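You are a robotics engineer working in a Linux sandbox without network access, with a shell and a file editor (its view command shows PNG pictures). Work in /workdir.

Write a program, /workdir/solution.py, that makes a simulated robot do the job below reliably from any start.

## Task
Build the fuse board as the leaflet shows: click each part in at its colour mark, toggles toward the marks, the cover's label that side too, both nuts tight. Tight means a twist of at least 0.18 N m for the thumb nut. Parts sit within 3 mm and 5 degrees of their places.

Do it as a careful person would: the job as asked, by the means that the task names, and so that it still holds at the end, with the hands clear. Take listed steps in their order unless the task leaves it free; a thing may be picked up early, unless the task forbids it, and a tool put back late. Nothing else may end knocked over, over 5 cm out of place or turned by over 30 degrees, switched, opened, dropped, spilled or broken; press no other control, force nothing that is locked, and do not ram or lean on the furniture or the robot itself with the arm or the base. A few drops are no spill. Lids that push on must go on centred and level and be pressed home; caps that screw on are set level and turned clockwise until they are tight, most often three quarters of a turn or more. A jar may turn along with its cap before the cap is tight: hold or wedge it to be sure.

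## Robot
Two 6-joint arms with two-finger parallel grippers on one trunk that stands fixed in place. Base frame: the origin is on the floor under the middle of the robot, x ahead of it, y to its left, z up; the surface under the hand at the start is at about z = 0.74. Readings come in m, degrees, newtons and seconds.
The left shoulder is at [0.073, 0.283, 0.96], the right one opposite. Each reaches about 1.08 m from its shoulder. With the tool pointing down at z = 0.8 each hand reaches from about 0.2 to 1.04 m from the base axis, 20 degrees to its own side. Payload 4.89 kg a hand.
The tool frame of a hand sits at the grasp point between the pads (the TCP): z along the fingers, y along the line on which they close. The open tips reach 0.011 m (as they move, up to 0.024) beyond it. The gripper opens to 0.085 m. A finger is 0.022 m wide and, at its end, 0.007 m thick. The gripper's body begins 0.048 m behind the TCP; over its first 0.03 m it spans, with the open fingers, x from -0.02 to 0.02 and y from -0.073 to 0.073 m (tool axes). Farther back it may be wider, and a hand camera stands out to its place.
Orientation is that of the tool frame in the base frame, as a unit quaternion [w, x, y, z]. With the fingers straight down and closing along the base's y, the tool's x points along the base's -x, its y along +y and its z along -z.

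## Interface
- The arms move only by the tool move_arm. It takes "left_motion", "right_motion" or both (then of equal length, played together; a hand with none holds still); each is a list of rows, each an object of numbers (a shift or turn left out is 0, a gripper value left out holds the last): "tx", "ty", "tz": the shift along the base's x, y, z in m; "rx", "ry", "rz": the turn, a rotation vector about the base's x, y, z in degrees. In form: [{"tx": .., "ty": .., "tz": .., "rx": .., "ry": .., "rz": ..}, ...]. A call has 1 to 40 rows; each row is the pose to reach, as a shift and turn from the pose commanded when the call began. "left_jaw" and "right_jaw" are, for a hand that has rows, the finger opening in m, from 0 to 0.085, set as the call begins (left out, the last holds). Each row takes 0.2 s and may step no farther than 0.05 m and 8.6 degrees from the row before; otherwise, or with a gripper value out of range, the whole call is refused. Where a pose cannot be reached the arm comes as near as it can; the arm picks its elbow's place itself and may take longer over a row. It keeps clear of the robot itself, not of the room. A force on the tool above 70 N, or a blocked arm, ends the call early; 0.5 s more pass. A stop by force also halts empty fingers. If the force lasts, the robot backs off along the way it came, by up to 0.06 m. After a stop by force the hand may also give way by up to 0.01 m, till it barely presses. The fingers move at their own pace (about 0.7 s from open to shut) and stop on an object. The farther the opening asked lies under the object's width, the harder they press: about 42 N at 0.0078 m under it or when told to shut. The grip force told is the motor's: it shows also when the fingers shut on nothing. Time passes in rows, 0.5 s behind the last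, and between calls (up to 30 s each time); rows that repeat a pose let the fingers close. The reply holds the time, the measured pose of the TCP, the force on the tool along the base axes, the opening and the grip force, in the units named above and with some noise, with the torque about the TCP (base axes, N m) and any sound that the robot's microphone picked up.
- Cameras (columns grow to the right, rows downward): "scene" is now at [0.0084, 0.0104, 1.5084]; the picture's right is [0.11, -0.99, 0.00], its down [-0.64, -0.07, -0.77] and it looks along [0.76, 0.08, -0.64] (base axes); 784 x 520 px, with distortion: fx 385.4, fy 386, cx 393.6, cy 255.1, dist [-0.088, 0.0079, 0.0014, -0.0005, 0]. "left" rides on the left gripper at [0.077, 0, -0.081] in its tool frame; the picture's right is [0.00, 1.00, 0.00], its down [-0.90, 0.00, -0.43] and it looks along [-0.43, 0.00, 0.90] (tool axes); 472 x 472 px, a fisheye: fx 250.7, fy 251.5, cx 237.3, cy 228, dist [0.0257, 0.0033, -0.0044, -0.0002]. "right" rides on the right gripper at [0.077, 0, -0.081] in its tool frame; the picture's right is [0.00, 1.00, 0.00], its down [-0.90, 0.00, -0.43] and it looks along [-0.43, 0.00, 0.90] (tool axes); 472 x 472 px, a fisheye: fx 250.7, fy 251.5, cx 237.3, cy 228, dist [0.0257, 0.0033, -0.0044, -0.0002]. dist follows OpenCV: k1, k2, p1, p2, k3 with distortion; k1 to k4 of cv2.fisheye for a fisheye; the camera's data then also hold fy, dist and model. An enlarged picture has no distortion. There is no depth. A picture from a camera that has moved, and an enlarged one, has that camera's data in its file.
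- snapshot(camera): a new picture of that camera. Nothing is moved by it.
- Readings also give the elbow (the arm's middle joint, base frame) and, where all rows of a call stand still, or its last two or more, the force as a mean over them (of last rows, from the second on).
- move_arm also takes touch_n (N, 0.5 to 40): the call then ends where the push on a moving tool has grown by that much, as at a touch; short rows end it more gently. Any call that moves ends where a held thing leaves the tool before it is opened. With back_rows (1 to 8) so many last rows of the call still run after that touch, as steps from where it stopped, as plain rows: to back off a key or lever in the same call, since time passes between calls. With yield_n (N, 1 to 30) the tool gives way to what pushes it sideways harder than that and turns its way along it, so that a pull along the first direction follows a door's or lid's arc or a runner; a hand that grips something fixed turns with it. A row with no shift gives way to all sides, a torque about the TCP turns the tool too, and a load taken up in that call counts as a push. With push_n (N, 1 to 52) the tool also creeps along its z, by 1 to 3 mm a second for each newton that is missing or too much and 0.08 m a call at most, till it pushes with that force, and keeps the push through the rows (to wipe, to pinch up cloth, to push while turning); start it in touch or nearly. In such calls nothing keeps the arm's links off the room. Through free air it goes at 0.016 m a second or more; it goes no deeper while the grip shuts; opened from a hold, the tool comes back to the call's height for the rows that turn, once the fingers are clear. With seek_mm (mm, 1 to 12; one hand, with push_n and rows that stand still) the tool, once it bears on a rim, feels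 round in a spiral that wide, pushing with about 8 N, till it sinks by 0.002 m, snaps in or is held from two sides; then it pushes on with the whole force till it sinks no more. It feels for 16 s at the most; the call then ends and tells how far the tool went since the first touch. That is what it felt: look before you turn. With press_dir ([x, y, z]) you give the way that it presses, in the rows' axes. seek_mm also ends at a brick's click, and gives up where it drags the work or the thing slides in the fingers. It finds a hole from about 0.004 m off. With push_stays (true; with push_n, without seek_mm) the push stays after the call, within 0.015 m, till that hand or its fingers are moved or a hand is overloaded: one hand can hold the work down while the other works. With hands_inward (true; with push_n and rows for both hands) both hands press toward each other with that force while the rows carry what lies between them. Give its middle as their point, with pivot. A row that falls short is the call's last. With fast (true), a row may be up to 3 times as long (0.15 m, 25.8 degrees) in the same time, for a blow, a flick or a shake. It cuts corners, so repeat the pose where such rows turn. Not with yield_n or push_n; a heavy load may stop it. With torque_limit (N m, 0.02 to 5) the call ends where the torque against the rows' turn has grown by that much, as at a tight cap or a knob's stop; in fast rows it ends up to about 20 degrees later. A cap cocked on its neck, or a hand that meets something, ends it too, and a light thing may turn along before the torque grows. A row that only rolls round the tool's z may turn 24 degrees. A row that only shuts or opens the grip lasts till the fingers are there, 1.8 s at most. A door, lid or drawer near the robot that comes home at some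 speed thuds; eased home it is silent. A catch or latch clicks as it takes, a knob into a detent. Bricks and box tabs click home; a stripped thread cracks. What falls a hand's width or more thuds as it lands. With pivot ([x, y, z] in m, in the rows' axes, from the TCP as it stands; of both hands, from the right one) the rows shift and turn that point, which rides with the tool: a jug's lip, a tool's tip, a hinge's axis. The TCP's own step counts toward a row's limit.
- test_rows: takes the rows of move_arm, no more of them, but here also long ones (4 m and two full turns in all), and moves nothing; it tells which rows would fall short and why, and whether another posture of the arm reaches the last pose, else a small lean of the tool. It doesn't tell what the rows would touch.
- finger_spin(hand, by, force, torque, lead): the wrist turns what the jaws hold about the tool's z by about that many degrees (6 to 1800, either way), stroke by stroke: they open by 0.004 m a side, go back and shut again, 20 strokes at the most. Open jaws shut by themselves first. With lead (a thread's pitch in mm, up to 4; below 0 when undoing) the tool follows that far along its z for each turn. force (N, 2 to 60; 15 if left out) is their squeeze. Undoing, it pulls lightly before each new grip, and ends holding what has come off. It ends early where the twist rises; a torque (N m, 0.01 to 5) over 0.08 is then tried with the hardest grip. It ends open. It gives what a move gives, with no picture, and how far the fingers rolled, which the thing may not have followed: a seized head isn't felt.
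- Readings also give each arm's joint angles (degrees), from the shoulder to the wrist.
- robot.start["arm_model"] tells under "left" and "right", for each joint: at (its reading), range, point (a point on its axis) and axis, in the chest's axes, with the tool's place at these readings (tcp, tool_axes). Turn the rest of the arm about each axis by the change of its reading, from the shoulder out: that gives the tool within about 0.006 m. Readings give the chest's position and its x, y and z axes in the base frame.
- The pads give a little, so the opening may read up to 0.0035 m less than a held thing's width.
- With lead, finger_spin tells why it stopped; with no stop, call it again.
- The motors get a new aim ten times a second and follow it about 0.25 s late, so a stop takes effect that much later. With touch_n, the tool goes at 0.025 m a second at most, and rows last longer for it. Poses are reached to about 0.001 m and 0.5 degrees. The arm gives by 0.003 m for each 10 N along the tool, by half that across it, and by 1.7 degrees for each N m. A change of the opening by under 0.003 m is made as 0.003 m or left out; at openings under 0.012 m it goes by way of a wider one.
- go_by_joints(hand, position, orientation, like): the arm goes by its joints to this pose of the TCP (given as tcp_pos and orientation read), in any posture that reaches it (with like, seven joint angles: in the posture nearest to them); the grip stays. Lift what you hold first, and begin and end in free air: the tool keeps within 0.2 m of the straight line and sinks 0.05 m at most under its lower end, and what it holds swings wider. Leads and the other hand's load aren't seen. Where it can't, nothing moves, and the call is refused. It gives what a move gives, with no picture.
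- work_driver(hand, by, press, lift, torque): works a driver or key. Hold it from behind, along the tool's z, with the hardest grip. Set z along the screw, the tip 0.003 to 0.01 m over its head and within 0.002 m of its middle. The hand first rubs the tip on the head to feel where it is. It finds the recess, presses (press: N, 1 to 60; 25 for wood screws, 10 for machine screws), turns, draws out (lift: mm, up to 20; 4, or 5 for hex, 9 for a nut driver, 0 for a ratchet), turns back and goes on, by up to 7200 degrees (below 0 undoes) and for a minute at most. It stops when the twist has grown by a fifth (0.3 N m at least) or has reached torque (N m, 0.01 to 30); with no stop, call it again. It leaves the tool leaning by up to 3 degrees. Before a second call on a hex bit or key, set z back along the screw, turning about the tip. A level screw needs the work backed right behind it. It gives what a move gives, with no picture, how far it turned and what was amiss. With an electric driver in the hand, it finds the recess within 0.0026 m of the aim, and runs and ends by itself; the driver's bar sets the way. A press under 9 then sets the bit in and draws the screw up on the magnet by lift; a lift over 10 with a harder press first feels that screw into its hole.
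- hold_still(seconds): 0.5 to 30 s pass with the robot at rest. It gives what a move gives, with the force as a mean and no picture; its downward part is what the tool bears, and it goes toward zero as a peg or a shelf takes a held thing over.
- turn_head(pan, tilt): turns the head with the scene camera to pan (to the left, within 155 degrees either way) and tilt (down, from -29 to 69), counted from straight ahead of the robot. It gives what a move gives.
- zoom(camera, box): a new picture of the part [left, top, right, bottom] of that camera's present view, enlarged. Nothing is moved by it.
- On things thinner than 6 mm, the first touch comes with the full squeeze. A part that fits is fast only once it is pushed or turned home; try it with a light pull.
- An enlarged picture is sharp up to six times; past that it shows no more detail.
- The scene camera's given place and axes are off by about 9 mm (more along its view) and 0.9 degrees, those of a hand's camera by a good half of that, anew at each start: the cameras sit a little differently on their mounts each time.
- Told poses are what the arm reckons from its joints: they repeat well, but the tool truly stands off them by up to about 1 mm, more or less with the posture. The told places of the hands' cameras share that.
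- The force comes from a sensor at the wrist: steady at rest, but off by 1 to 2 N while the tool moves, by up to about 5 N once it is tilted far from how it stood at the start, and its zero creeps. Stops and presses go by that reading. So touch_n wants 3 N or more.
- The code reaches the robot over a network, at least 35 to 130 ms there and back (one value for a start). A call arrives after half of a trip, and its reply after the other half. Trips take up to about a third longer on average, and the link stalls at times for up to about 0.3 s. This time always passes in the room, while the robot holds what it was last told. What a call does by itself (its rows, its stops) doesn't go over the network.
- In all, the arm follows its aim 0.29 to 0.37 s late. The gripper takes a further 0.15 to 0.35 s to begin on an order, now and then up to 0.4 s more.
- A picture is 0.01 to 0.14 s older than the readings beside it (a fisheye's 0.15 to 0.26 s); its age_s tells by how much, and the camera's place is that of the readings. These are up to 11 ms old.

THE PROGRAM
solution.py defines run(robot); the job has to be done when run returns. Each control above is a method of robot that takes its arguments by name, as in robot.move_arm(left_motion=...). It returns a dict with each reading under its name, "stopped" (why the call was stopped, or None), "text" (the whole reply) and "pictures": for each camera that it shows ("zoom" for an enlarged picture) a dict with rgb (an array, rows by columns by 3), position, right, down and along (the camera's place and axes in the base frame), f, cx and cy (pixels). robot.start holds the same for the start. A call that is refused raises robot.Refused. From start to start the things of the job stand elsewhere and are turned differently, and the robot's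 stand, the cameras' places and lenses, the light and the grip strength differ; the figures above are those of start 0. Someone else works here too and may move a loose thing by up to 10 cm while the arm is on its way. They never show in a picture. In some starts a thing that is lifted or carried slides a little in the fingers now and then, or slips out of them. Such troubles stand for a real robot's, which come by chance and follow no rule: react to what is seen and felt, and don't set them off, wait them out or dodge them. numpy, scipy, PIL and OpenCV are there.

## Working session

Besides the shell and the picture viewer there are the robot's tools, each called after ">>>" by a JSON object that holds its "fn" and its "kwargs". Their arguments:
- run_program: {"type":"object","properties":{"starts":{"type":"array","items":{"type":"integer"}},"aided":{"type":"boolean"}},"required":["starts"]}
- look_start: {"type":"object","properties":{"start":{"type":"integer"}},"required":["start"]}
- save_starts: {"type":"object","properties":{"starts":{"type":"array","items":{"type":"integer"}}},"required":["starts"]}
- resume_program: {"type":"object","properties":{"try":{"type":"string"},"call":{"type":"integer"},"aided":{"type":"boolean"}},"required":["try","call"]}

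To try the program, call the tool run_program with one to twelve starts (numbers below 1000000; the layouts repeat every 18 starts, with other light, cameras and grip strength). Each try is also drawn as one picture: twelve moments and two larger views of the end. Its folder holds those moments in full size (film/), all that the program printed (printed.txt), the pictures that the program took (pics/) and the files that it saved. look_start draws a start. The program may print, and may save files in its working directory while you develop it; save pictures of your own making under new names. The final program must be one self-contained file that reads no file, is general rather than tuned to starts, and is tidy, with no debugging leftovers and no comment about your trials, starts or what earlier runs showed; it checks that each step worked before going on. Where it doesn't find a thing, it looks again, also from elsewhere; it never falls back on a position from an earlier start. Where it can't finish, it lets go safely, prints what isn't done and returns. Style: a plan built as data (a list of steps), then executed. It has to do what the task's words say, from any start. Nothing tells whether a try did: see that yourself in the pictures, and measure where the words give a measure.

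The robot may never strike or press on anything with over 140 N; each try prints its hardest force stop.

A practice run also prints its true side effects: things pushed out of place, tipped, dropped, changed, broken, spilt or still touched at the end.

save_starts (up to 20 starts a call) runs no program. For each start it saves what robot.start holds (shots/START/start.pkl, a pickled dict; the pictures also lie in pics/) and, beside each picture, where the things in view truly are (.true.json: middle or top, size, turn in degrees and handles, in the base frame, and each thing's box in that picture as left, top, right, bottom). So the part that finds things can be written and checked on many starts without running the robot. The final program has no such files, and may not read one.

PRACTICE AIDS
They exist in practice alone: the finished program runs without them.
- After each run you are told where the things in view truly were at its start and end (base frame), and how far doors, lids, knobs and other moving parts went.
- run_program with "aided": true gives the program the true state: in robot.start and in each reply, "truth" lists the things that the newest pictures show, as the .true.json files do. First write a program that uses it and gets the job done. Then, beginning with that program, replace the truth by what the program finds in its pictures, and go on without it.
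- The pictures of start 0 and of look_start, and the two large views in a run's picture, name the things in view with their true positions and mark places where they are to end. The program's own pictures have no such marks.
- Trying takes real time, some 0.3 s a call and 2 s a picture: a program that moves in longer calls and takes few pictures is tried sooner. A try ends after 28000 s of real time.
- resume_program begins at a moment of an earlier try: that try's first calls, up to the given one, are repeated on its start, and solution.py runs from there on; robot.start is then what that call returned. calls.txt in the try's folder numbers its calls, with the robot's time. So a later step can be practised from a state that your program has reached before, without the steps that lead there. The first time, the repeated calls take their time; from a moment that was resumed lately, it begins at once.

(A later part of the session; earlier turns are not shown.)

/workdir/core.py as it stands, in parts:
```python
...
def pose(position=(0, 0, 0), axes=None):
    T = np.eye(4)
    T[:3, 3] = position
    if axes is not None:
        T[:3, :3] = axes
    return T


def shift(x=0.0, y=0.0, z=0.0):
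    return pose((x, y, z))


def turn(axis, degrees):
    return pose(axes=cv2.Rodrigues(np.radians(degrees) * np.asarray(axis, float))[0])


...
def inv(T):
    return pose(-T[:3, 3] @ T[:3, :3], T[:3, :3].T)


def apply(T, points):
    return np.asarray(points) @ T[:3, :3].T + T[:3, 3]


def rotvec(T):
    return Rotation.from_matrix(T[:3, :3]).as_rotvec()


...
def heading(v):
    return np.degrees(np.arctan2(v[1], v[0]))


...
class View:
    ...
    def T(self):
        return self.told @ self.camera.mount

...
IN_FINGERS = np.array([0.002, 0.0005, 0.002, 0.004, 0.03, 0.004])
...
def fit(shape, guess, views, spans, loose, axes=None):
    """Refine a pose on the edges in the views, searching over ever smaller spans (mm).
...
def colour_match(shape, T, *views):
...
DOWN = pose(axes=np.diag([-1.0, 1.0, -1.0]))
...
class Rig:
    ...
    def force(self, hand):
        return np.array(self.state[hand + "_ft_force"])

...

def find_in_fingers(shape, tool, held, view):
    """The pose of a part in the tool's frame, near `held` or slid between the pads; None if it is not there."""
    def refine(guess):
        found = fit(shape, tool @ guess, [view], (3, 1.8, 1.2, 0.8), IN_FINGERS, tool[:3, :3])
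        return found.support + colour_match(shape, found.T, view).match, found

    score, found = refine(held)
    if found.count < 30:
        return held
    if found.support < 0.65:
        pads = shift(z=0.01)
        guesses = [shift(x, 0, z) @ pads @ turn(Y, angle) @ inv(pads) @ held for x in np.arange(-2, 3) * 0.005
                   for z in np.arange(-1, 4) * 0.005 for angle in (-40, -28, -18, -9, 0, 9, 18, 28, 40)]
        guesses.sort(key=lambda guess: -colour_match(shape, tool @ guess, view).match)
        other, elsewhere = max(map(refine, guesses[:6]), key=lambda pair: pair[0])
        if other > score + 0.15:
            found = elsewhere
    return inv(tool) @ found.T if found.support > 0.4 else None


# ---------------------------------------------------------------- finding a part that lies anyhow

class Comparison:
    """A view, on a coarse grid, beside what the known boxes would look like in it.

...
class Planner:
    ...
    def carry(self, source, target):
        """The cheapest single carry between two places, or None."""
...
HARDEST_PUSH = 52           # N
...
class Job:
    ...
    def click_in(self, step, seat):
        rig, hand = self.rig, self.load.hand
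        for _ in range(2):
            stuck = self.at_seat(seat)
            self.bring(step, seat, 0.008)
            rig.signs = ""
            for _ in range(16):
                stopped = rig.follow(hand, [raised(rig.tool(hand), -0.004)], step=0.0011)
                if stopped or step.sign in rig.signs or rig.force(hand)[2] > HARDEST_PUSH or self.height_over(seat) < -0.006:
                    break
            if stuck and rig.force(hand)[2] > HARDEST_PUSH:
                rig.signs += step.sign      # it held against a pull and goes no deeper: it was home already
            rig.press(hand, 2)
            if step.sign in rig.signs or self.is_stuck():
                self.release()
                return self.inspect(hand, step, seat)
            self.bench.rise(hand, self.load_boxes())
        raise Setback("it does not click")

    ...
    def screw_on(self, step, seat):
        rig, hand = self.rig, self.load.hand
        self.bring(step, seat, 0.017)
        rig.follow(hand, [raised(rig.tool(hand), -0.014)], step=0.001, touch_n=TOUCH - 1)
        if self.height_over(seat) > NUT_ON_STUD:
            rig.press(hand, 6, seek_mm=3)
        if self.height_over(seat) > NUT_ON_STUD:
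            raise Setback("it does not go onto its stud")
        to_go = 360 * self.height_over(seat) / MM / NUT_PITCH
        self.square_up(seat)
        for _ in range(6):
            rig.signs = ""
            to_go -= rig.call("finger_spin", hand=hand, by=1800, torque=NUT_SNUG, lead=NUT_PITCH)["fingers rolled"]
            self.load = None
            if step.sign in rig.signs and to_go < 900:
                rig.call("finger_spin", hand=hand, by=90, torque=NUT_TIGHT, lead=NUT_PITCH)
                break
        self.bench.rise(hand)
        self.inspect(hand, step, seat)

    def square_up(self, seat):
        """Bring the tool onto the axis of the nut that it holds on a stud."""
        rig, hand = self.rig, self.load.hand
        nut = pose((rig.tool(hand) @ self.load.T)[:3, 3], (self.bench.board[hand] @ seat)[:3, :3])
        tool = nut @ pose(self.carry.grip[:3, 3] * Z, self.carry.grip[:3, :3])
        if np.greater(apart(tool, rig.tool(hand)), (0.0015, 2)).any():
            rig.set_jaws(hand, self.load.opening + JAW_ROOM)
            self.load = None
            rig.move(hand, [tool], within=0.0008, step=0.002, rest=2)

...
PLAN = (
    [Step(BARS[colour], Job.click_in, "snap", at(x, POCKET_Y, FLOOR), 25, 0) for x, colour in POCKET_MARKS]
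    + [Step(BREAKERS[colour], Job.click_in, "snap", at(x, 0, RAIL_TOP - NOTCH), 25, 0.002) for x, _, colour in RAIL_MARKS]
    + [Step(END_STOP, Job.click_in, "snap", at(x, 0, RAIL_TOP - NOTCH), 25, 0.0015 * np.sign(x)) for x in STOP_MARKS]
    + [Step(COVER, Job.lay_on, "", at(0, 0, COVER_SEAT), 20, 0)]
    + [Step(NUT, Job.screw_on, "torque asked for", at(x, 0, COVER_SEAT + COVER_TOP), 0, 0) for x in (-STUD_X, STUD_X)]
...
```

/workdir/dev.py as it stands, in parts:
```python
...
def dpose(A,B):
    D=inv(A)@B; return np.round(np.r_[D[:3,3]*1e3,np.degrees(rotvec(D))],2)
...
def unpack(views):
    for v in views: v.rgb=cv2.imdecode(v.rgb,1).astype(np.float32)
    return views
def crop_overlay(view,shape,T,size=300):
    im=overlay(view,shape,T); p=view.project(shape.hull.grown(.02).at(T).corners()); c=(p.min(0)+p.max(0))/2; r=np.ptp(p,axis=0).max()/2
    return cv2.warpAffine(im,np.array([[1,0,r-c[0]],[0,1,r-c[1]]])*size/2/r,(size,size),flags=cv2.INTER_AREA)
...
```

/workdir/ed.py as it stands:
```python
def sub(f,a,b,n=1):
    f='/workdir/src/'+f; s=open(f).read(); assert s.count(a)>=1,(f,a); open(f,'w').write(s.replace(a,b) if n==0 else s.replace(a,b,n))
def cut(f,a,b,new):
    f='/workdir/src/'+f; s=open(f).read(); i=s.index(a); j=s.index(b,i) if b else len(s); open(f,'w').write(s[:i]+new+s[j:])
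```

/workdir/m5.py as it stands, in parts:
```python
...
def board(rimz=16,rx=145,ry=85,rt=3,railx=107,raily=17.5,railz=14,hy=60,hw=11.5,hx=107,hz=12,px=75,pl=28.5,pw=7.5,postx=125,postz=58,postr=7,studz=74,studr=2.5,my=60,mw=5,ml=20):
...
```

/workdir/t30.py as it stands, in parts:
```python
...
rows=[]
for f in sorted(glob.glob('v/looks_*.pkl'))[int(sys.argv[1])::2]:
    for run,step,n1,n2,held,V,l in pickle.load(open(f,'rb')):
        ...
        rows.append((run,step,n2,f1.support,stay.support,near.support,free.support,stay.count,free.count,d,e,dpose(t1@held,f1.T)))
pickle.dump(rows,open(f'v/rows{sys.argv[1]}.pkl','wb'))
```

```bash
cd /workdir && cat src/30_vision.py; cat dev.py
```

```text
# ---------------------------------------------------------------- pictures

NO_PICTURE = (255, 0, 255)          # fills what no picture shows


def colour_labels(rgb):
    """One of COLOURS for each pixel of a picture that is scaled so that lit white is 1."""
    hue, saturation, value = cv2.split(cv2.cvtColor(np.ascontiguousarray(rgb, np.float32), cv2.COLOR_RGB2HSV))
    labels = np.where(value > 0.58, WHITE, GREY).astype(np.uint8)
    cool = (hue > 190) & (hue < 250)
    labels[cool & (saturation > 0.13)] = TABLE
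    labels[(value < 0.1) | ((value < 0.24) & (labels != TABLE))] = BLACK
    strong = (saturation > 0.36) & (saturation * value > np.maximum(0.05, 0.18 - 0.18 * saturation))
    for low, high, colour in ((0, 11, RED), (335, 360, RED), (11, 34, ORANGE), (34, 70, YELLOW), (80, 175, GREEN)):
        labels[strong & (hue >= low) & (hue <= high)] = colour
    labels[cool & (saturation > 0.44) & (saturation * value > 0.25 - 0.2 * saturation)] = BLUE
    labels[strong & (abs(hue - 300) < 20)] = HIDDEN
    return labels


class Camera:
    """What is learnt of a camera: how it truly sits on its mount, and how it renders white."""

    def __init__(self, name):
        self.name, self.mount, self.white = name, np.eye(4), None


class View:
    """An enlarged (pinhole) picture. `blinds` are boxes known to hide what lies behind them."""

    def __init__(self, picture, camera, blinds=None):
        self.rgb = cv2.GaussianBlur(np.asarray(picture["rgb"], np.float32), (0, 0), 0.8)
        self.told, self.camera = told_camera_pose(picture), camera
        self.f, self.centre = picture["f"], np.array([picture["cx"], picture["cy"]]) - 0.4
        self.size = np.array(self.rgb.shape[1::-1])
        self.blinds = Boxes.join([]) if blinds is None else blinds

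    def behind(self, boxes):
        """The same view with more blinds."""
        view = copy.copy(self)
        view.blinds = Boxes.join([self.blinds, boxes])
        return view

    @property
    def T(self):
        return self.told @ self.camera.mount

    @property
    def eye(self):
        return self.T[:3, 3]

    def project(self, points):
        local = apply(inv(self.T), points)
        return self.centre + self.f * local[..., :2] / np.maximum(local[..., 2:], 1e-4)

    def shows(self, points, border=1.0):
        """Which points (n, 3) lie in the picture and before the blinds."""
        pixels = self.project(points)
        shown = ((pixels >= border) & (pixels <= self.size - 1 - border)).all(1)
        shown[shown] = self.blinds.nearest(self.eye, points[shown] - self.eye) > 1
        return shown

    def sample(self, pixels):
        """Colours at a grid (n, m, 2) of pixels, scaled so that lit white is 1."""
        pixels = pixels.astype(np.float32)
        rgb = cv2.remap(self.rgb, pixels[..., 0], pixels[..., 1], cv2.INTER_LINEAR, borderValue=NO_PICTURE)
        return rgb / self.camera.white

    def labels(self, points):
        """The colours seen at a grid (n, m, 3) of points."""
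        return colour_labels(self.sample(self.project(points)))


def stitch(tiles):
    """One picture from enlarged pictures that a camera took without moving."""
    f = np.median([tile["f"] for tile in tiles])
    low = np.min([-np.array([t["cx"], t["cy"]]) / t["f"] for t in tiles], 0)
    high = np.max([(np.shape(t["rgb"])[1::-1] - np.array([t["cx"], t["cy"]])) / t["f"] for t in tiles], 0)
    size, centre = np.int32((high - low) * f), -low * f
    rgb = np.full((size[1], size[0], 3), NO_PICTURE, np.uint8)
    for tile in sorted(tiles, key=lambda t: t["f"]):
        scale = f / tile["f"]
        offset = centre - 0.4 - scale * (np.array([tile["cx"], tile["cy"]]) - 0.4)
        cv2.warpAffine(np.ascontiguousarray(tile["rgb"], np.uint8), np.c_[scale * np.eye(2), offset], rgb.shape[1::-1],
                       rgb, cv2.INTER_LINEAR, cv2.BORDER_TRANSPARENT)
    return dict(tiles[0], rgb=rgb, f=f, cx=centre[0], cy=centre[1])


def raw_pixels(lens, points):
    """Where points (in a camera's frame) lie in its plain, distorted picture."""
    angle = np.arctan2(np.linalg.norm(points[:, :2], axis=1), points[:, 2])
    k = lens["dist"]
    if len(k) == 4:
        radius = angle * np.polyval([k[3], k[2], k[1], k[0], 1], angle ** 2)
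    else:
        radius = np.tan(angle) * np.polyval([k[4], k[1], k[0], 1], np.tan(angle) ** 2)
    return unit(points[:, :2]) * radius[:, None] * lens["f"] + (lens["cx"], lens["cy"])


def told_camera_pose(picture):
    u, _, vt = np.linalg.svd(np.array([picture[k] for k in ("right", "down", "along")], float).T)
    return pose(picture["position"], u @ vt)


# ---------------------------------------------------------------- fitting a shape to the edges in pictures

# Edge points (in the thing's frame), the pixels where they were found, the picture's normals there,
# their weights (per pixel of miss, in metres) and how many points were looked for.
Matches = namedtuple("Matches", "view point pixel normal weight index sought")


def match_edges(shape, T, view, span):
    """Look for the visible edges of the thing at T, up to `span` metres to either side."""
    e, eye = shape.edges, apply(inv(T), view.eye)
    distance = np.linalg.norm(eye - e.point, axis=1)
    sight = (eye - e.point) / distance[:, None]
    facing = dots(e.faces, sight[:, None])
    scale = view.f / apply(inv(view.T) @ T, shape.middle)[2]
    reach = float(np.clip(span * scale, 2, 30))
    wide = (facing * e.depths * scale > 1.2 * reach + 1) & (facing > 0.1)
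    crease = ~e.flat & (facing > 0).all(1)
    usable = np.where(e.flat, facing[:, 0] > 0.25, wide.any(1)) & (abs(dots(e.way, sight)) < 0.95)
    usable &= (e.colour != BLACK) | ((e.faces @ T[2, :3]).min(1) > -0.7)      # black is lost in its own shadow

    # A rounded edge shows its outline a little inside the corner.
    corner = e.faces.sum(1)
    side = unit(np.cross(e.way, sight))
    out = np.where((e.flat | (facing[:, 0] > facing[:, 1]))[:, None], e.faces[:, 1], e.faces[:, 0])
    side *= np.sign(dots(side, out))[:, None]
    bulge = np.where((crease & wide.all(1))[:, None], unit(corner), side)
    point = e.point + np.where(e.flat[:, None], 0, e.rounding[:, None] * (bulge - corner))

    k = np.nonzero(usable)[0]
    probe = e.point[k] + 0.3 * MM * np.where(e.flat[k, None], e.faces[k, 0], corner[k])
    k = k[shape.solid.nearest(eye, probe - eye) > 1]
    k = k[view.shows(apply(T, point[k]), reach + 3)]
    if not len(k):
        return Matches(view, point[k], np.zeros((0, 2)), np.zeros((0, 2)), np.zeros(0), k, k)
    pixel = view.project(apply(T, point[k]))
    along = unit(view.project(apply(T, point[k] + MM * e.way[k])) - pixel)
    normal = along[:, ::-1] * (-1, 1)
    normal *= np.sign(dots(normal, view.project(apply(T, point[k] + MM * side[k])) - pixel))[:, None]

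    steps = np.arange(-reach - 3, reach + 3.01, 0.5)
    line = pixel[:, None] + steps[:, None] * normal[:, None]
    rgb = sum(view.sample(line + o * along[:, None]) for o in (-1.5, 0, 1.5)) / 3
    slope = np.linalg.norm(rgb[:, 7:-5] - rgb[:, 5:-7], axis=2)
    steps = steps[6:-6]
    inside = LIKENESS[e.colour[k, None], colour_labels(rgb)[:, :-12]] > 0
    score = slope * np.where(inside, 1, 0.3) * np.exp(-0.5 * (steps / reach) ** 2)
    score[:, 1:-1] *= (slope[:, 1:-1] >= slope[:, :-2]) & (slope[:, 1:-1] >= slope[:, 2:])
    best = score[:, 1:-1].argmax(1) + 1
    rows = np.arange(len(k))
    near = np.clip(best[:, None] + np.arange(-3, 4), 0, len(steps) - 1)
    peak = np.maximum(slope[rows[:, None], near] - 0.6 * slope[rows, best][:, None], 0) + 1e-9
    pixel = pixel + normal * ((peak * steps[near]).sum(1) / peak.sum(1))[:, None]
    weight = np.where(crease & wide.all(1), 0.5, 1)[k] / scale
    found = score[rows, best] > 0.015
    return Matches(view, point[k][found], pixel[found], normal[found], weight[found], k[found], k)


def misses(m, T):
    """How far (m) the matched edge points of the thing at T lie from where they were found."""
    return dots(m.view.project(apply(T, m.point)) - m.pixel, m.normal) * m.weight


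# How far a thing may lie off a guess: shifts (m) and turns (radians) along three axes.
ON_TABLE = np.array([0.01, 0.01, 0.0005, 0.004, 0.004, 0.2])
ON_BOARD = np.array([0.002, 0.002, 0.0005, 0.002, 0.002, 0.003])
IN_FINGERS = np.array([0.002, 0.0005, 0.002, 0.004, 0.03, 0.004])
ANYHOW = np.array([0.01, 0.01, 0.01, 0.2, 0.2, 0.2])
EDGE_NOISE = 0.0005

Fit = namedtuple("Fit", "T support count")


def fit(shape, guess, views, spans, loose, axes=None):
    """Refine a pose on the edges in the views, searching over ever smaller spans (mm).

    `support` is the share of the `count` visible edge points that were found where they belong.
    """
    pivot, x, T = pose(apply(guess, shape.middle), axes), np.zeros(6), guess
    for span in spans:
        found = [match_edges(shape, T, view, span * MM) for view in views]
        for _ in range(4):
            miss = np.concatenate([misses(m, T) for m in found])
            slopes = np.concatenate([miss_slopes(m, T, pivot) for m in found])
            weight = 1 / (1 + (miss / (0.3 * span * MM)) ** 2) / EDGE_NOISE ** 2
            x = x - np.linalg.solve(slopes.T * weight @ slopes + np.diag(loose ** -2),
                                    slopes.T @ (weight * miss) + x / loose ** 2)
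            T = pivot @ twist(x) @ inv(pivot) @ guess
    near = sum((abs(misses(m, T)) < np.maximum(0.8 * m.weight, 0.3 * MM)).sum() for m in found)
    count = sum(len(m.sought) for m in found)
    return Fit(T, near / max(count, 1), count)


def miss_slopes(m, T, pivot):
    """How the misses change with shifts along, and turns about, the axes of `pivot`."""
    points, camera = apply(T, m.point), m.view.T
    local = apply(inv(camera), points)
    across = np.c_[m.normal, -dots(m.normal, local[:, :2]) / local[:, 2]] * (m.view.f * m.weight / local[:, 2])[:, None]
    across = across @ camera[:3, :3].T
    return np.c_[across @ pivot[:3, :3], np.cross(points - pivot[:3, 3], across) @ pivot[:3, :3]]


def calibrate(shape, sightings, guess, loose, noise=EDGE_NOISE):
    """Find the mount of one camera, and the pose of a thing, from pairs of a view and the pose it seems to show."""
    camera, x = sightings[0][0].camera, np.zeros(12)
    spread = np.r_[loose, [0.007] * 3, [0.012] * 3]

    def settle(x):
        camera.mount = twist(x[6:] * spread[6:])
        return guess @ twist(x[:6] * spread[:6])

    def residuals(x):
        T = settle(x)
        miss = np.concatenate([misses(m, T) for m in found])
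        return np.r_[np.sign(miss) * np.sqrt(np.log1p((miss / scale) ** 2)) * scale / noise, x]

    found = [match_edges(shape, T, view, MM) for view, T in sightings]
    for scale in (0.05, 0.5 * MM, 0.3 * MM):
        x = least_squares(residuals, x, max_nfev=12).x
        T = settle(x)
        found = [match_edges(shape, T, view, 1.2 * MM) for view, _ in sightings]
    return fit(shape, T, [view for view, _ in sightings], (1,), loose)


# ---------------------------------------------------------------- finding a shape by its colours

def sight_grid(view, centre, radius, count):
    """Rays from the eye through a square grid round `centre`, and the labels seen along them."""
    ahead = unit(centre - view.eye)
    side = unit(np.cross(ahead, view.T[:3, 1]))
    steps = np.linspace(-radius, radius, count)
    points = centre + steps[:, None, None] * np.cross(ahead, side) + steps[None, :, None] * side
    return (points - view.eye).reshape(-1, 3), view.labels(points)


# How well a thing's colours agree with a picture (-1 to 1), the share of it that is in sight, and
# the pixels' labels where it should show each of its colours.
Agreement = namedtuple("Agreement", "match shown labels")


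def colour_match(shape, T, *views):
    pairs = []
    for view in views:
        rays, labels = sight_grid(view, apply(T, shape.middle), 1.15 * shape.radius, 90)
        expected, depth = shape.colours_seen(T, view.eye, rays)
        body = expected >= 0
        in_sight = depth[body] < view.blinds.nearest(view.eye, rays[body])
        pairs.append((expected[body], np.where(in_sight, labels.ravel()[body], HIDDEN)))
    expected, labels = np.concatenate(pairs, 1)
    shown = labels != HIDDEN
    return Agreement(LIKENESS[expected, labels].sum() / max(shown.sum(), 1), shown.sum() / max(len(shown), 1),
                     {colour: labels[shown & (expected == colour)] for colour in set(shape.colours)})


Spot = namedtuple("Spot", "worth match T")


def spot(shape, stances, view, place, margin):
    """Find the thing within `margin` of a place on a level surface, in one of some stances.

    A stance is a pose with the thing's middle over the origin. `worth` is the area (m2) that it explains.
    """
    cell = shape.radius / 17
    half, extra = 20, int(np.ceil(margin / cell))
    centre = place + Z * np.mean([apply(T, shape.middle)[2] for T in stances])
    rays, labels = sight_grid(view, centre, (half + extra) * cell, 2 * (half + extra) + 1)
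    labels[(view.blinds.nearest(view.eye, rays) < 1).reshape(labels.shape)] = HIDDEN
    rays = rays.reshape(*labels.shape, 3)
    inner = rays[extra:len(rays) - extra, extra:len(rays) - extra].reshape(-1, 3)
    evidence = {c: LIKENESS[c][labels] for c in set(shape.colours)}
    own = (np.max(list(evidence.values()), 0) > 0.5).astype(np.float32)
    best = Spot(-np.inf, -1, None)
    for stance in stances:
        middle = apply(stance, shape.middle)
        T = shift(*(centre - middle)) @ stance
        expected = shape.colours_seen(T, view.eye, inner)[0].reshape(2 * half + 1, -1)
        body = (expected >= 0).astype(np.float32)
        score = sum(cv2.matchTemplate(e, (expected == c).astype(np.float32), cv2.TM_CCORR) for c, e in evidence.items())
        score -= 0.3 * cv2.matchTemplate(own, cv2.dilate(body, np.ones((5, 5))) - body, cv2.TM_CCORR)
        row, column = np.unravel_index(score.argmax(), score.shape)
        if score[row, column] * cell ** 2 > best.worth:
            ray = rays[row + half, column + half]
            found = view.eye + ray * (place[2] + middle[2] - view.eye[2]) / ray[2]
            best = Spot(score[row, column] * cell ** 2, score[row, column] / body.sum(), shift(*(found - middle)) @ stance)
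    return best


def turned_about(rests, step):
    return [turn(Z, angle) @ rest for rest in rests for angle in np.arange(0, 360, step)]


def stance_of(shape, T, height):
    """The pose T brought over the origin, from a surface at that height."""
    return shift(*-(apply(T, shape.middle) * (1, 1, 0) + height * Z)) @ T


def spot_finely(shape, guess, view, height, margin=0.01):
    """As `spot`, close to a guess on a surface at that height."""
    stances = [turn(Z, angle) @ stance_of(shape, guess, height) for angle in range(-9, 10, 3)]
    return spot(shape, stances, view, np.r_[apply(guess, shape.middle)[:2], height], margin)


class Plan:
    """A view redrawn as seen from above, for things that lie at the height z."""

    def __init__(self, view, low, high, z, cell):
        xs, ys = (np.arange(low[k], high[k], cell) for k in (0, 1))
        self.points = np.stack(np.broadcast_arrays(xs[:, None], ys[None], z), 2)
        self.cell, self.labels = cell, view.labels(self.points)
        for corners in view.blinds.corners().reshape(-1, 8, 3):
            if (apply(inv(view.T), corners)[:, 2] > 0.02).any() and corners[:, 2].min() < view.eye[2] - 0.02:
                drop = np.minimum(corners[:, 2:] - view.eye[2], -0.002)
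                shadow = (view.eye + (corners - view.eye) * (z - view.eye[2]) / drop)[:, :2]
                hull = cv2.convexHull(np.int32(np.clip((shadow - low[:2])[:, ::-1] / cell, -3e4, 3e4)))
                cv2.fillConvexPoly(self.labels, hull, HIDDEN)

    def blobs(self, colour, least):
        """The points of each patch of that colour with at least that area (m2), the largest first."""
        mask = (LIKENESS[colour] > 0.5)[self.labels].astype(np.uint8)
        mask = cv2.morphologyEx(mask, cv2.MORPH_OPEN, np.ones((3, 3)))
        _, index, stats, _ = cv2.connectedComponentsWithStats(mask)
        areas = stats[:, cv2.CC_STAT_AREA] * self.cell ** 2
        return [self.points[index == k] for k in np.argsort(-areas) if k > 0 and areas[k] > least]
"""development helpers: logging wrapper, checkpoints"""
import sys; sys.path.insert(0,'/workdir')
import resource, core, pickle, time, numpy as np, cv2, os
from core import *
core.Carry.__new__.__defaults__=(None,)
np.set_printoptions(suppress=True,linewidth=200,precision=4)
class Logged:
    def __init__(s,robot): s.r=robot; s.start=robot.start; s.Refused=robot.Refused; s.n=0; s.truth={}; s.t0=time.time(); s.verbose=True; s.note(robot.start)
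    def note(s,r):
        s.last_truth=r.get('truth') or getattr(s,'last_truth',[])
        for t in r.get('truth') or []: s.truth[t['name'],tuple(t['centre'])]=t
    def __getattr__(s,name):
        f=getattr(s.r,name)
        def g(**a):
            s.n+=1
            r=f(**a); s.note(r)
            if name in('zoom','snapshot') and r.get('heard'): print('  heard',r['heard'])
            if name not in('zoom','snapshot') and s.verbose:
                h='left' if 'left_motion' in a or a.get('hand')=='left' else 'right'
                rows=a.get(h+'_motion',[]); o={k:(round(float(v),4) if isinstance(v,float) else v) for k,v in a.items() if 'motion' not in k}
                extra={k:v for k,v in r.items() if not k.startswith(('left_','right_','chest','head','pictures','text','stopped','truth','left joints','right joints')) and k!='t'}
                print(f"  #{s.n} t{r['t']:.1f} r{time.time()-s.t0:.0f} {name} {h} n{len(rows)} {o} p{np.array(r[h+'_tcp_pos'])} F{np.array(r[h+'_ft_force'])} M{np.array(r[h+'_moment'])} o{r[h+'_opening']} {r['stopped'] or ''} {extra or ''}")
            return r
        return g
def dpose(A,B):
    D=inv(A)@B; return np.round(np.r_[D[:3,3]*1e3,np.degrees(rotvec(D))],2)
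def overlay(view,shape,T,span=.001,im=None):
    if im is None: im=view.rgb[...,::-1].astype(np.uint8).copy()
    m=match_edges(shape,T,view,span)
    for p in view.project(apply(T,shape.edges.point[m.sought])): cv2.circle(im,tuple(np.round(p).astype(int)),1,(255,0,255),-1)
    for p in m.pixel: cv2.circle(im,tuple(np.round(p).astype(int)),1,(0,255,255),-1)
    return im
def save(obj,rig,name):
    r=rig.robot; rig.robot=None; pickle.dump(obj,open(name,'wb')); rig.robot=r
def _kind(name): return next(k for k in KINDS if k.name==name)
Kind.__reduce__=lambda s:(_kind,(s.name,))
def versus(things,truth):
    o=[]
    for th in things:
        c=[t for t in truth if th.kind.name in t['name']]
        if c:
            t=min(c,key=lambda t:np.linalg.norm(th.middle-t['centre'])); o.append(f"{th.kind.name[:7]} {np.round((th.middle-t['centre'])*1e3).astype(int)}{np.round(th.T[2,:3]).astype(int)}")
    return '; '.join(o)

def shrink(v):
    v=copy.copy(v); v.rgb=v.rgb.astype(np.float16); return v
def grow(v):
    v.rgb=v.rgb.astype(np.float32); return v
def hush(): print(('.'*0+' '*150+'\n')*20)

def describe(c):
    t0,t1=c.source@c.grip,c.target@c.grip
    L=lambda t:np.degrees(np.arccos(np.clip(-t[2,2],-1,1)))
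    return f"{c.hand} cost{c.cost:.1f} w{c.width*1e3:.0f} lean {L(t0):.0f}->{L(t1):.0f} tcp{np.round(c.grip[:3,3]*1e3,1)} from {c.source[:2,3].round(3)} to {c.target[:2,3].round(3)} up{c.target[2,:3].round().astype(int)}{' F' if c.final else ''}"
LOG=dict(robot=None,pics=True)
def spy():
    """log every fit with overlay"""
    of=core.fit
    def f(shape,guess,views,spans,loose,axes=None):
        r=of(shape,guess,views,spans,loose,axes)
        who=sys._getframe(1).f_code.co_name
        if who=='judge': who=sys._getframe(2).f_code.co_name
        if sys._getframe(2).f_code.co_name in('find_moved','<genexpr>') and who=='refine': who='find_moved'
        if who not in('find_askew','find_anyhow','find_moved','<lambda>','<listcomp>','sightings_at','find_board','calibrate','calibrate_hand','<genexpr>','<module>'):
            n=LOG['robot'].n
            print(f"   fit {who} #{n} d{dpose(guess,r.T)} sup{r.support:.2f} n{r.count} col{np.round(colour_match(shape,r.T,views[0])[:2],2)} f{views[0].f:.0f}")
            name=f'f{n:04}_{who}'
            while os.path.exists(name+'.jpg'): name+='_'
            cv2.imwrite(name+'.jpg',overlay(views[0],shape,r.T))
        return r
    core.fit=f
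    oc=Job.choose
    def ch(s,step):
        t=time.process_time(); th,c=oc(s,step); print(f'PLAN {step.kind.name} {time.process_time()-t:.1f}s',describe(c)); return th,c
    Job.choose=ch
def begin(robot,ckpt=None):
    robot=Logged(robot); LOG['robot']=robot; spy()
    if ckpt:
        job,extra=pickle.load(open(ckpt,'rb')); job.rig.robot=robot; job.rig.state.update(robot.start); robot.n=extra['n']
        upgrade(job.bench); job.bench.mishaps=[]; job.rig.signs=''; job.carry=None
        for t in job.bench.loose: t.askew=getattr(t,'askew',False)
        return robot,job,extra
    return robot,Job(robot,PLAN),{}
def ckpt(job,name=None,**extra):
    n=job.rig.robot.n; job.rig.state.pop('pictures',None); save((job,dict(extra,n=n)),job.rig,f'ck{n:04}.pkl'); print('CKPT',n,name or '','rss',resource.getrusage(0).ru_maxrss//1024)

def pack(views):
    o=[]
    for v in views:
        v=copy.copy(v); v.rgb=cv2.imencode('.png',v.rgb.round().astype(np.uint8))[1]; o.append(v)
    return o
def unpack(views):
    for v in views: v.rgb=cv2.imdecode(v.rgb,1).astype(np.float32)
    return views
def crop_overlay(view,shape,T,size=300):
    im=overlay(view,shape,T); p=view.project(shape.hull.grown(.02).at(T).corners()); c=(p.min(0)+p.max(0))/2; r=np.ptp(p,axis=0).max()/2
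    return cv2.warpAffine(im,np.array([[1,0,r-c[0]],[0,1,r-c[1]]])*size/2/r,(size,size),flags=cv2.INTER_AREA)
def spy_hunts():
    op,oa,ob=core.find_anyhow,Bench.find_askew,Bench.find_board_again
    last={}
    def pe(kind,comps,relief,place,blinds):
        t=time.process_time(); r=op(kind,comps,relief,place,blinds); last.update(views=[c.view for c in comps],best=r,place=place,t=time.process_time()-t); return r
    def fa(s,kind,place):
        n0=len(s.loose); before=list(s.loose); oa(s,kind,place); robot=LOG['robot']; n=robot.n
        b=copy.copy(s); b.rig=None; b.loose=before
        pickle.dump((b,kind,last['place'],pack(last['views']),robot.last_truth),open(f'h{n:04}.pkl','wb'))
        ok=len(s.loose)>n0
        print(f"HUNT #{n} {kind.name} at {place.round(3)} views{len(last['views'])} guesses{last['best'].score:.2f} {last['t']:.1f}s", 'FOUND '+versus(s.loose[-1:],robot.last_truth)+str(s.loose[-1].T[2,:3].round(2)) if ok else 'none')
        T=last['best'].thing.T if last['best'].thing else pose(place)
        if last['views']: cv2.imwrite(f'h{n:04}.jpg',np.hstack([crop_overlay(v,kind.shape,T) for v in last['views']]))
    ot=Bench.travel
    def tr(s,hand,goal,load=None,*a,**k):
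        try: return ot(s,hand,goal,load,*a,**k)
        except Setback as e:
            if 'no free' in str(e): s.rig.state.pop('pictures',None); save((s,hand,goal,load),s.rig,f'w{LOG["robot"].n:04}.pkl')
            raise
    Bench.travel=tr
    om=core.find_moved
    def fm(shape,T,view):
        r=om(shape,T,view); n=LOG['robot'].n; who=sys._getframe(1).f_code.co_name
        print(f"   fit {who} #{n} d{dpose(T,r.T)} sup{r.support:.2f} n{r.count} col{np.round(colour_match(shape,r.T,view)[:2],2)} f{view.f:.0f}")
        cv2.imwrite(f'f{n:04}_{who}.jpg',overlay(view,shape,r.T)); return r
    core.find_moved=fm
    oc=Job.choose
    def ch(s,step):
        try: return oc(s,step)
        except Setback:
            s.rig.state.pop('pictures',None); save((s,PLAN.index(step) if 0 else step.kind),s.rig,f'g{LOG["robot"].n:04}.pkl'); raise
    Job.choose=ch
    def fb(s):
        robot=LOG['robot']; T=s.board['scene']; ob(s)
        if s.board['scene'] is not T: print('BOARD MOVED',dpose(T,s.board['scene']))
    os_=Bench.survey
    def sv(s):
        robot=LOG['robot']; v=robot.verbose; robot.verbose=False; n=robot.n
        try: os_(s)
        finally: robot.verbose=v
        print(f' survey #{n}-{robot.n} missing',[k.name for k in s.missing()],'askew',[t.kind.name for t in s.loose if t.askew])
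    core.find_anyhow=pe; Bench.find_askew=fa; Bench.find_board_again=fb; Bench.survey=sv
def inject(job,chance,seed):
    rng=np.random.default_rng(seed); ob=Job.bring; done=set()
    def bring(s,step,seat,gap):
        key=id(step)
        if key not in done:
            done.add(key)
            if rng.random()<chance:
                hand=s.load.hand; B=s.bench.board[hand]; a=rng.uniform(0,2*np.pi); r=rng.uniform(0,.12); d=r*np.array([np.cos(a),np.sin(a),0])
                goal=s.bench.over(hand,s.tool_for(B@seat),s.load_boxes())
                s.bench.travel(hand,shift(*d)@goal,s.load_boxes())
                s.rig.follow(hand,[shift(*d*.7)@goal],step=.01,rest=3,**{hand+'_jaw':min(s.load.opening+.012,WIDEST)})
                s.load=None; s.carry=None
                raise Setback(f'INJECTED drop at {apply(inv(B),apply(B@seat,[0,0,0])+d)[:2].round(3)}')
        return ob(s,step,seat,gap)
    Job.bring=bring
def full(robot,ck=None,drops=0,skip=False,seat=None):
    import traceback
    robot,job,extra=begin(robot,ck); spy_hunts()
    if seat is not None: inject_seat(job,seat)
    if drops: inject(job,drops,int(abs(robot.start['left_tcp_pos'][0]*1e5+robot.start['pictures']['scene']['f']*1e3)))
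    try:
        if not ck:
            robot.verbose=False; job.prepare(); robot.verbose=True
            print('SURVEY',[k.name for k in job.bench.missing()],versus(job.bench.loose,list(robot.truth.values()))); ckpt(job,'learnt',i=0)
        for i,step in list(enumerate(PLAN))[extra.get('i',0):]:
            print('STEP',i,step.kind.name)
            try: job.perform(step)
            except GiveUp as e:
                if not skip: raise
                print('GIVEUP',e); job.empty_hands(step); job.bench.wanted.remove(step.kind)
                L=[t for t in job.bench.loose if t.kind is step.kind]
                if len(L)>job.bench.wanted.count(step.kind): job.bench.wanted.append(step.kind)
            ckpt(job,f'done {i}',i=i+1)
        job.finish(step)
        print('ALLDONE')
    except Exception: print('EXC',traceback.format_exc())
    hush()
def last_ckpt(run,n):
    import glob
    f=[p for p in sorted(glob.glob(f'/workdir/runs/{run}/ck*.pkl')) if int(p[-8:-4])<=n][-1]
    job=pickle.load(open(f,'rb'))[0]; upgrade(job.bench); return job
def upgrade(b):
    t=b.table
    if not hasattr(t,'backdrop'):
        sheet=pose(t.leaflet.centre[0],t.leaflet.axes[0])@shift(-.05,0,-.15); w=t.LEAFLET_WIDTH/2
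        t.leaflet,t.backdrop=(Boxes.from_mm([(6,100,-w,w,low,300)]).at(sheet) for low in (0,45))
        t.room=Boxes.join([t.room[:3],t.leaflet])
    x,y=t.half/MM; t.top=Boxes.from_mm([(5-x,x-5,5-y,y-5,-40,0)]).at(t.T); b.doubtful=[]
    if b.rig:
        for k,c in b.rig.cameras.items(): c.name=k
    left=list(b.wanted); A=BOARD; done=[]
    for step in PLAN[::-1]:
        if step.kind in left: left.remove(step.kind)
        else: done.append(step)
    b.assembly=BOARD
    for step in done[::-1]: b.assembly=b.assembly.holding(step.kind.shape,step.seat)
    return b
def views_of(run,a,b,job):
    """stitched views of calls a..b: (last call, camera, view)"""
    import json,mosaic
    P=mosaic.pics_of(run); groups=[]
    for n in range(a,b+1):
        if n in P and 'zoom' in P[n]:
            d=json.load(open(P[n][:-3]+'json')); d['rgb']=cv2.imread(P[n])[...,::-1]
            if groups and groups[-1][-1][0]==n-1 and np.allclose(groups[-1][-1][1]['position'],d['position'],atol=1e-3): groups[-1].append((n,d))
            else: groups.append([(n,d)])
    import re
    hands={int(m[1]):m[2] for m in re.finditer(r'  #(\d+) t\S+ r\d+ move_arm (\w+)',open(f'/workdir/runs/{run}/printed.txt').read())}
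    out=[]
    for g in groups:
        d=g[0][1]; cam='scene' if d['position'][2]>1.4 else hands.get(g[0][0]-1) or HANDS[bool(apply(inv(job.bench.table.T),d['position'])[1]>0)]
        blinds=Boxes.join([]) if cam=='scene' else gripper_boxes(.085).at(told_camera_pose(d)@inv(job.rig.perch[cam]))
        out.append((g[-1][0],cam,View(stitch([d for _,d in g]),job.rig.cameras[cam],blinds)))
    return out
PALETTE=np.array([(120,90,60),(255,255,255),(0,0,0),(0,0,255),(0,140,255),(0,255,255),(0,200,0),(255,0,0),(150,150,150),(255,0,255),(0,180,200)],np.uint8)
def draw_boxes(im,view,boxes,colour=(0,255,0)):
    for c in view.project(boxes.corners()).reshape(-1,8,2):
        for i in range(8):
            for bit in (1,2,4):
                if not i&bit: cv2.line(im,tuple(np.int32(np.clip(c[i],-9e3,9e3)).tolist()),tuple(np.int32(np.clip(c[i|bit],-9e3,9e3)).tolist()),colour,1)
    return im
def inject_seat(job,seed):
    """let go just over the seat, or forget the sign"""
    ob,oi=Job.bring,Job.inspect; done=set(); idx={id(s):i for i,s in enumerate(PLAN)}
    def mode(step):
        i=idx[id(step)]
        if i>=13: return 1+(i+seed)%2
        return (i+seed)%4
    def bring(s,step,seat,gap):
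        ob(s,step,seat,gap)
        if mode(step)==1 and id(step) not in done:
            done.add(id(step)); s.release(); s.carry=None
            raise Setback('INJECTED let go over seat')
    def inspect(s,hand,step,seat):
        if mode(step)==2 and id(step) not in done:
            done.add(id(step)); s.rig.signs=''; print('INJECTED no sign')
        return oi(s,hand,step,seat)
    Job.bring,Job.inspect=bring,inspect
```

```bash
cd /workdir && cp core.py core_old23.py && python3 - <<'E'
from ed import *
sub('80_job.py','''            if stuck and rig.force(hand)[2] > HARDEST_PUSH:
''','''            if stuck:
''')
sub('80_job.py','''        nut = pose((rig.tool(hand) @ self.load.T)[:3, 3], (self.bench.board[hand] @ seat)[:3, :3])
        tool = nut @ pose(self.carry.grip[:3, 3] * Z, self.carry.grip[:3, :3])
''','''        nut = (rig.tool(hand) @ self.load.T)[:3, 3]
        tool = shift(*(nut + self.carry.grip[2, 3] * Z)) @ turn(Z, heading(rig.tool(hand)[:, 1]) - 90) @ DOWN
''')
sub('80_job.py','self.square_up(seat)','self.square_up()')
sub('80_job.py','def square_up(self, seat):','def square_up(self):')
cut('50_survey.py','def find_in_fingers','', '''def find_in_fingers(shape, tool, held, view):
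    """The pose of a part in the tool's frame, near `held` or slid between the pads; None if it is not there."""
    def refine(guess, spans=(3, 1.8, 1.2, 0.8)):
        return fit(shape, tool @ guess, [view], spans, IN_FINGERS, tool[:3, :3])

    def score(found):
        return found.support + colour_match(shape, found.T, view).match

    def unless_beaten(found, others, margin):
        others = [other for other in others if other.count > 0.7 * found.count]
        return max([found] + others, key=lambda f: score(f) + margin * (f is found))

    found = refine(held, (1.2, 0.8))
    if found.count < 30:
        return held
    found = unless_beaten(found, [refine(held)], 0.1)
    if found.support < 0.65:
        pads = shift(z=0.01)
        guesses = [shift(x, 0, z) @ pads @ turn(Y, angle) @ inv(pads) @ held for x in np.arange(-2, 3) * 0.005
                   for z in np.arange(-2, 4) * 0.005 for angle in (-40, -28, -18, -9, 0, 9, 18, 28, 40)]
        guesses.sort(key=lambda guess: -colour_match(shape, tool @ guess, view).match)
        found = unless_beaten(found, map(refine, guesses[:8]), 0.15)
    return inv(tool) @ found.T if found.support > 0.4 else None
''')
E
python3 build.py && cat > t31.py <<'E'
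from dev import *
import glob,sys,importlib.util,time
src=open('core_old23.py').read(); i=src.index('def find_in_fingers'); j=src.index('\n\n\n',i)
ns=dict(vars(core)); exec(src[i:j],ns); old=ns['find_in_fingers']
rng=np.random.default_rng(int(sys.argv[1])); rows=[]
for f in sorted(glob.glob('v/looks_*.pkl'))[int(sys.argv[1])::2]:
    for run,step,n1,n2,held,V,l in pickle.load(open(f,'rb')):
        shape=PLAN[step].kind.shape; (t1,v1),(t2,v2)=V; unpack([v1,v2])
        m=apply(held,shape.middle)
        P=shift(*m)@shift(rng.normal()*.001,rng.normal()*.0003,rng.normal()*.001)@turn(Y,rng.normal()*1.2)@shift(*-m)@held
        o=[]
        for F in (old,core.find_in_fingers):
            a=F(shape,t1,P,v1); b=None if a is None else F(shape,t2,a,v2)
            D=lambda T: None if T is None else np.r_[(apply(T,shape.middle)-m)*1e3,np.degrees(rotvec(T@inv(held)))[1]]
            o+=[D(a),D(b)]
        rows.append((run,step,n2,*o))
    print(f,flush=True)
pickle.dump(rows,open(f'v/rows{sys.argv[1]}.pkl','wb'))
E
(OMP_NUM_THREADS=1 timeout 560 python3 t31.py 0 >v/o0.txt 2>&1 & OMP_NUM_THREADS=1 timeout 560 python3 t31.py 1 >v/o1.txt 2>&1; wait); tail -n 2 v/o0.txt v/o1.txt
```

```text
==> v/o0.txt <==
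v/looks_023_start59.pkl
v/looks_023_start75.pkl

==> v/o1.txt <==
v/looks_023_start68.pkl
v/looks_023_start82.pkl
```

```bash
cd /workdir && cat > t32.py <<'E'
import pickle,numpy as np
np.set_printoptions(suppress=True,precision=1,linewidth=200)
R=pickle.load(open('v/rows0.pkl','rb'))+pickle.load(open('v/rows1.pkl','rb'))
for name,k in (('old hover',3),('old low',4),('new hover',5),('new low',6)):
    e=np.array([np.linalg.norm(r[k][:3]) if r[k] is not None else 99 for r in R])
    print(name,len(e),np.percentile(e,[50,90,97]).round(2),'>2:',(e>2).sum(),'>3:',(e>3).sum(),'none',(e==99).sum())
for r in R:
    if any(x is None or np.linalg.norm(x[:3])>2 for x in r[3:]): print(r[:3],*r[3:])
E
python3 t32.py
```

```text
old hover 305 [0.9 1.6 2.2] >2: 16 >3: 3 none 1
old low 305 [0.9 1.9 2.5] >2: 27 >3: 7 none 1
new hover 305 [0.9 1.6 2.3] >2: 18 >3: 4 none 2
new low 305 [0.9 1.9 2.5] >2: 26 >3: 6 none 2
('015_start20', 0, 143) [ 0.6  0.  -0.7 -0.1] [ 1.6  0.1 -1.8 -0.5] [ 0.4 -0.1 -0.3 -0. ] [ 1.5  0.1 -1.6 -0.3]
('015_start20', 0, 218) None None None None
('015_start20', 7, 645) [ 2.1 -0.5  0.1  0.6] [ 2.4 -0.5 -0.4  0.5] [ 2.1 -0.5  0.1  0.6] [ 2.4 -0.5 -0.4  0.5]
('015_start24', 6, 682) [1.4 2.7 0.1 0.2] [1.5 2.8 0.  0.1] [1.4 2.7 0.1 0.2] [1.5 2.8 0.1 0.1]
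('015_start24', 12, 1238) [ 0.4  2.  -0.2 -0.1] [ 0.2  2.2  0.1 -0. ] [ 0.4  2.  -0.2 -0.1] [ 0.2  2.2  0.1 -0.1]
('015_start33', 9, 862) [ 0.9  0.2 -0.7  0.1] [ 1.   0.2 -1.  -0.3] None None
('015_start33', 9, 1029) [ 1.6  0.5  0.2 -0.1] [ 1.6  3.6  0.2 -0.2] [ 1.6  0.5  0.2 -0.1] [ 1.6  3.6  0.2 -0.2]
('016_start55', 4, 331) [ 1.6  1.1 -0.4  0. ] [ 1.7  1.1 -0.8 -0.1] [ 1.6  1.1 -0.4  0. ] [ 1.7  1.1 -0.8 -0.1]
('022_start63', 7, 626) [ 1.   1.7 -0.1  0.1] [ 1.3  1.8 -0.5 -0.1] [ 1.   1.7 -0.1  0.1] [ 1.3  1.8 -0.5 -0.1]
('023_start59', 0, 139) [ 0.1 -0.2  0.9  0.3] [ 2.6 -0.1 -0.6  5.5] [ 0.1 -0.2  0.9  0.3] [ 0.6 -0.2  0.5  0.4]
('023_start59', 11, 1228) [ 0.8  0.3 -1.7  2.4] [ 1.2  0.3 -1.9  4. ] [ 0.8  0.3 -1.7  2.4] [ 1.1  0.3 -1.8  3.8]
('023_start75', 5, 758) [-1.2 -1.8  0.6  0.3] [-1.1 -1.9  0.6  0.2] [-1.2 -1.8  0.6  0.3] [-1.1 -1.9  0.6  0.3]
('015_start22', 0, 393) [ 0.9 -1.5  1.3 -0.3] [ 1.7 -1.6 -0.1  0.3] [ 0.9 -1.5  1.3 -0.3] [ 1.7 -1.6 -0.2  0.3]
('015_start22', 1, 625) [-2.1 -1.2  1.2  0.6] [-1.4 -1.3 -0.3  0.2] [-2.1 -1.2  1.2  0.6] [-1.5 -1.3 -0.2  0.2]
('015_start22', 4, 1673) [-1.7 -1.4 -0.5  0. ] [-1.7 -1.4 -0.5  0.1] [-1.7 -1.4 -0.5  0. ] [-1.6 -1.4 -0.5  0.1]
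('015_start22', 5, 1712) [-1.6 -1.7 -0.5  0. ] [-1.4 -1.7 -0.8 -0.4] [-1.6 -1.7 -0.5  0. ] [-1.4 -1.7 -0.8 -0.4]
('015_start22', 10, 2144) [-2.  -1.7 -0.   0.2] [-1.9 -1.8 -0.3  0.2] [-2.  -1.7 -0.   0.2] [-1.9 -1.8 -0.2  0.2]
('015_start22', 11, 2186) [-0.4 -0.2  1.4  1.2] [-0.8 -0.3  2.   1.9] [-0.4 -0.2  1.4  1.2] [-0.8 -0.3  2.   1.9]
('015_start29', 8, 1107) [-0.3  0.1 -0.2 -0. ] [0.  0.1 5.5 0.6] [-0.3  0.1 -0.3 -0. ] [0.3 0.1 5.1 0.4]
('015_start34', 5, 627) [ 1.7  1.2  0.4 -0.1] [1.9 1.2 0.1 0. ] [ 1.7  1.2  0.4 -0.1] [1.9 1.2 0.1 0. ]
('016_start47', 11, 543) [ 0.8  0.2 -1.  -1.3] [ 0.3  0.4 -0.6 -0.4] [ 1.6 -0.1 -1.7 -2.7] [ 1.2  0.1 -1.5 -2.3]
('016_start51', 2, 499) [ 2.1 -0.4  0.8 -2.2] [ 2.5 -0.3  0.2 -2.7] [ 2.1 -0.4  0.8 -2.2] [ 2.5 -0.3  0.2 -2.7]
('016_start51', 2, 576) [1.4 1.  0.3 0.3] [ 1.9  1.  -0.5  1.4] [1.4 1.  0.3 0.3] [ 1.9  1.  -0.4  1.3]
('016_start51', 4, 654) [ 0.6 -2.   0.   0.1] [ 0.6 -2.  -0.1 -0.1] [ 0.6 -2.   0.   0.1] [ 0.6 -2.  -0.1 -0.1]
('016_start51', 11, 921) [-0.2 -0.1  0.1  0.5] [-2.6  1.   2.7  2.4] [-0.  -0.1  0.  -0.4] [-0.  -0.3 -0.1  0.3]
('016_start57', 3, 289) [-1.3  1.7 -0.1 -0.2] [-1.2  1.7 -0.2 -0.1] [-1.3  1.7 -0.1 -0.2] [-1.2  1.7 -0.2 -0.1]
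('016_start57', 6, 388) [-0.6  1.9  0.2  0.2] [-0.5  2.1  0.3  0.2] [-0.6  1.9  0.2  0.2] [-0.5  2.1  0.2  0.2]
('016_start57', 11, 601) [-3.9  0.2  2.6  0.6] [-4.3  0.   2.5  2.9] [-3.9  0.2  2.6  0.6] [-4.4 -0.   3.   1.8]
('022_start66', 11, 1490) [1.9 0.4 0.6 0.8] [1.1 1.6 1.2 1.3] [1.9 0.4 0.6 0.8] [ 2.3  0.2 -0.   0.4]
('023_start82', 11, 1140) [ 0.5  0.1 -1.2 -0.1] [ 1.4  0.2 -2.7  1.2] [ 0.2  0.1 -0.9  0.2] [ 1.   0.1 -2.3  1.6]
```

```bash
cd /workdir && cat > t33.py <<'E'
from dev import *
ims=[]
for name,N in (('015_start33',862),('016_start57',601)):
  for run,step,n1,n2,held,V,l in pickle.load(open(f'v/looks_{name}.pkl','rb')):
    if n2!=N: continue
    shape=PLAN[step].kind.shape; (t1,v1),(t2,v2)=V; unpack([v1,v2]); print(l)
    for d in ((0,0,0),(.001,0,-.001),(-.001,0,.001),(.0015,0,.001)):
      for spans in ((1.2,.8),(3,1.8,1.2,.8)):
        f=fit(shape,t1@shift(*d)@held,[v1],spans,IN_FINGERS,t1[:3,:3]); print(d,len(spans),dpose(t1@held,f.T),round(f.support,2),f.count,round(colour_match(shape,f.T,v1).match,2))
    ims+=[crop_overlay(v1,shape,t1@held,450),crop_overlay(v1,shape,f.T,450)]
cv2.imwrite('v/a.png',np.vstack([np.hstack(ims[:2]),np.hstack(ims[2:])]))
E
python3 t33.py
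```

```text
fit refine #862 d[-0.06  0.14  0.24  0.04  0.23 -0.08] sup0.78 n202 col[0.7  0.86] f351
(0, 0, 0) 2 [ 0.36 -0.16  0.01 -0.06 -0.06 -0.11] 0.47 188 0.55
(0, 0, 0) 4 [ 0.35  0.18 -0.24 -0.1  -0.24 -0.09] 0.45 190 0.55
(0.001, 0, -0.001) 2 [ 0.67 -0.12  0.58 -0.11  0.09 -0.12] 0.48 191 0.53
(0.001, 0, -0.001) 4 [ 0.44  0.13  0.05 -0.1  -0.08 -0.11] 0.47 190 0.54
(-0.001, 0, 0.001) 2 [ 0.05 -0.27 -0.59 -0.05 -0.23 -0.09] 0.46 189 0.57
(-0.001, 0, 0.001) 4 [ 0.09  0.2  -0.53 -0.08 -0.2  -0.09] 0.49 188 0.56
(0.0015, 0, 0.001) 2 [ 0.69 -0.12 -1.39 -0.03  0.18  0.06] 0.16 192 0.54
(0.0015, 0, 0.001) 4 [ 0.28  0.29 -0.26 -0.07 -0.16 -0.1 ] 0.46 190 0.54
fit refine #601 d[-0.33 -0.15 -0.53  0.08 -1.38  0.08] sup0.92 n84 col[0.79 0.75] f428
(0, 0, 0) 2 [ 0.12 -0.27  0.46  0.02  0.28 -0.03] 0.25 100 0.89
(0, 0, 0) 4 [ 1.34  0.94  0.75 -0.1  -0.04  0.07] 0.84 97 0.94
(0.001, 0, -0.001) 2 [-0.55 -0.09  1.08  0.02  0.29 -0.04] 0.26 100 0.88
(0.001, 0, -0.001) 4 [ 1.06  1.02  1.07 -0.09 -0.29  0.07] 0.86 97 0.94
(-0.001, 0, 0.001) 2 [ 1.63 -0.15 -1.4   0.02 -0.04 -0.04] 0.1 101 0.89
(-0.001, 0, 0.001) 4 [ 1.53  0.88  0.53 -0.09  0.19  0.07] 0.82 97 0.94
(0.0015, 0, 0.001) 2 [-1.32  0.16 -1.63 -0.01  0.43 -0.  ] 0.19 100 0.8
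(0.0015, 0, 0.001) 4 [-0.45  0.11 -4.44 -0.09 -1.68  0.09] 0.39 103 0.76
```

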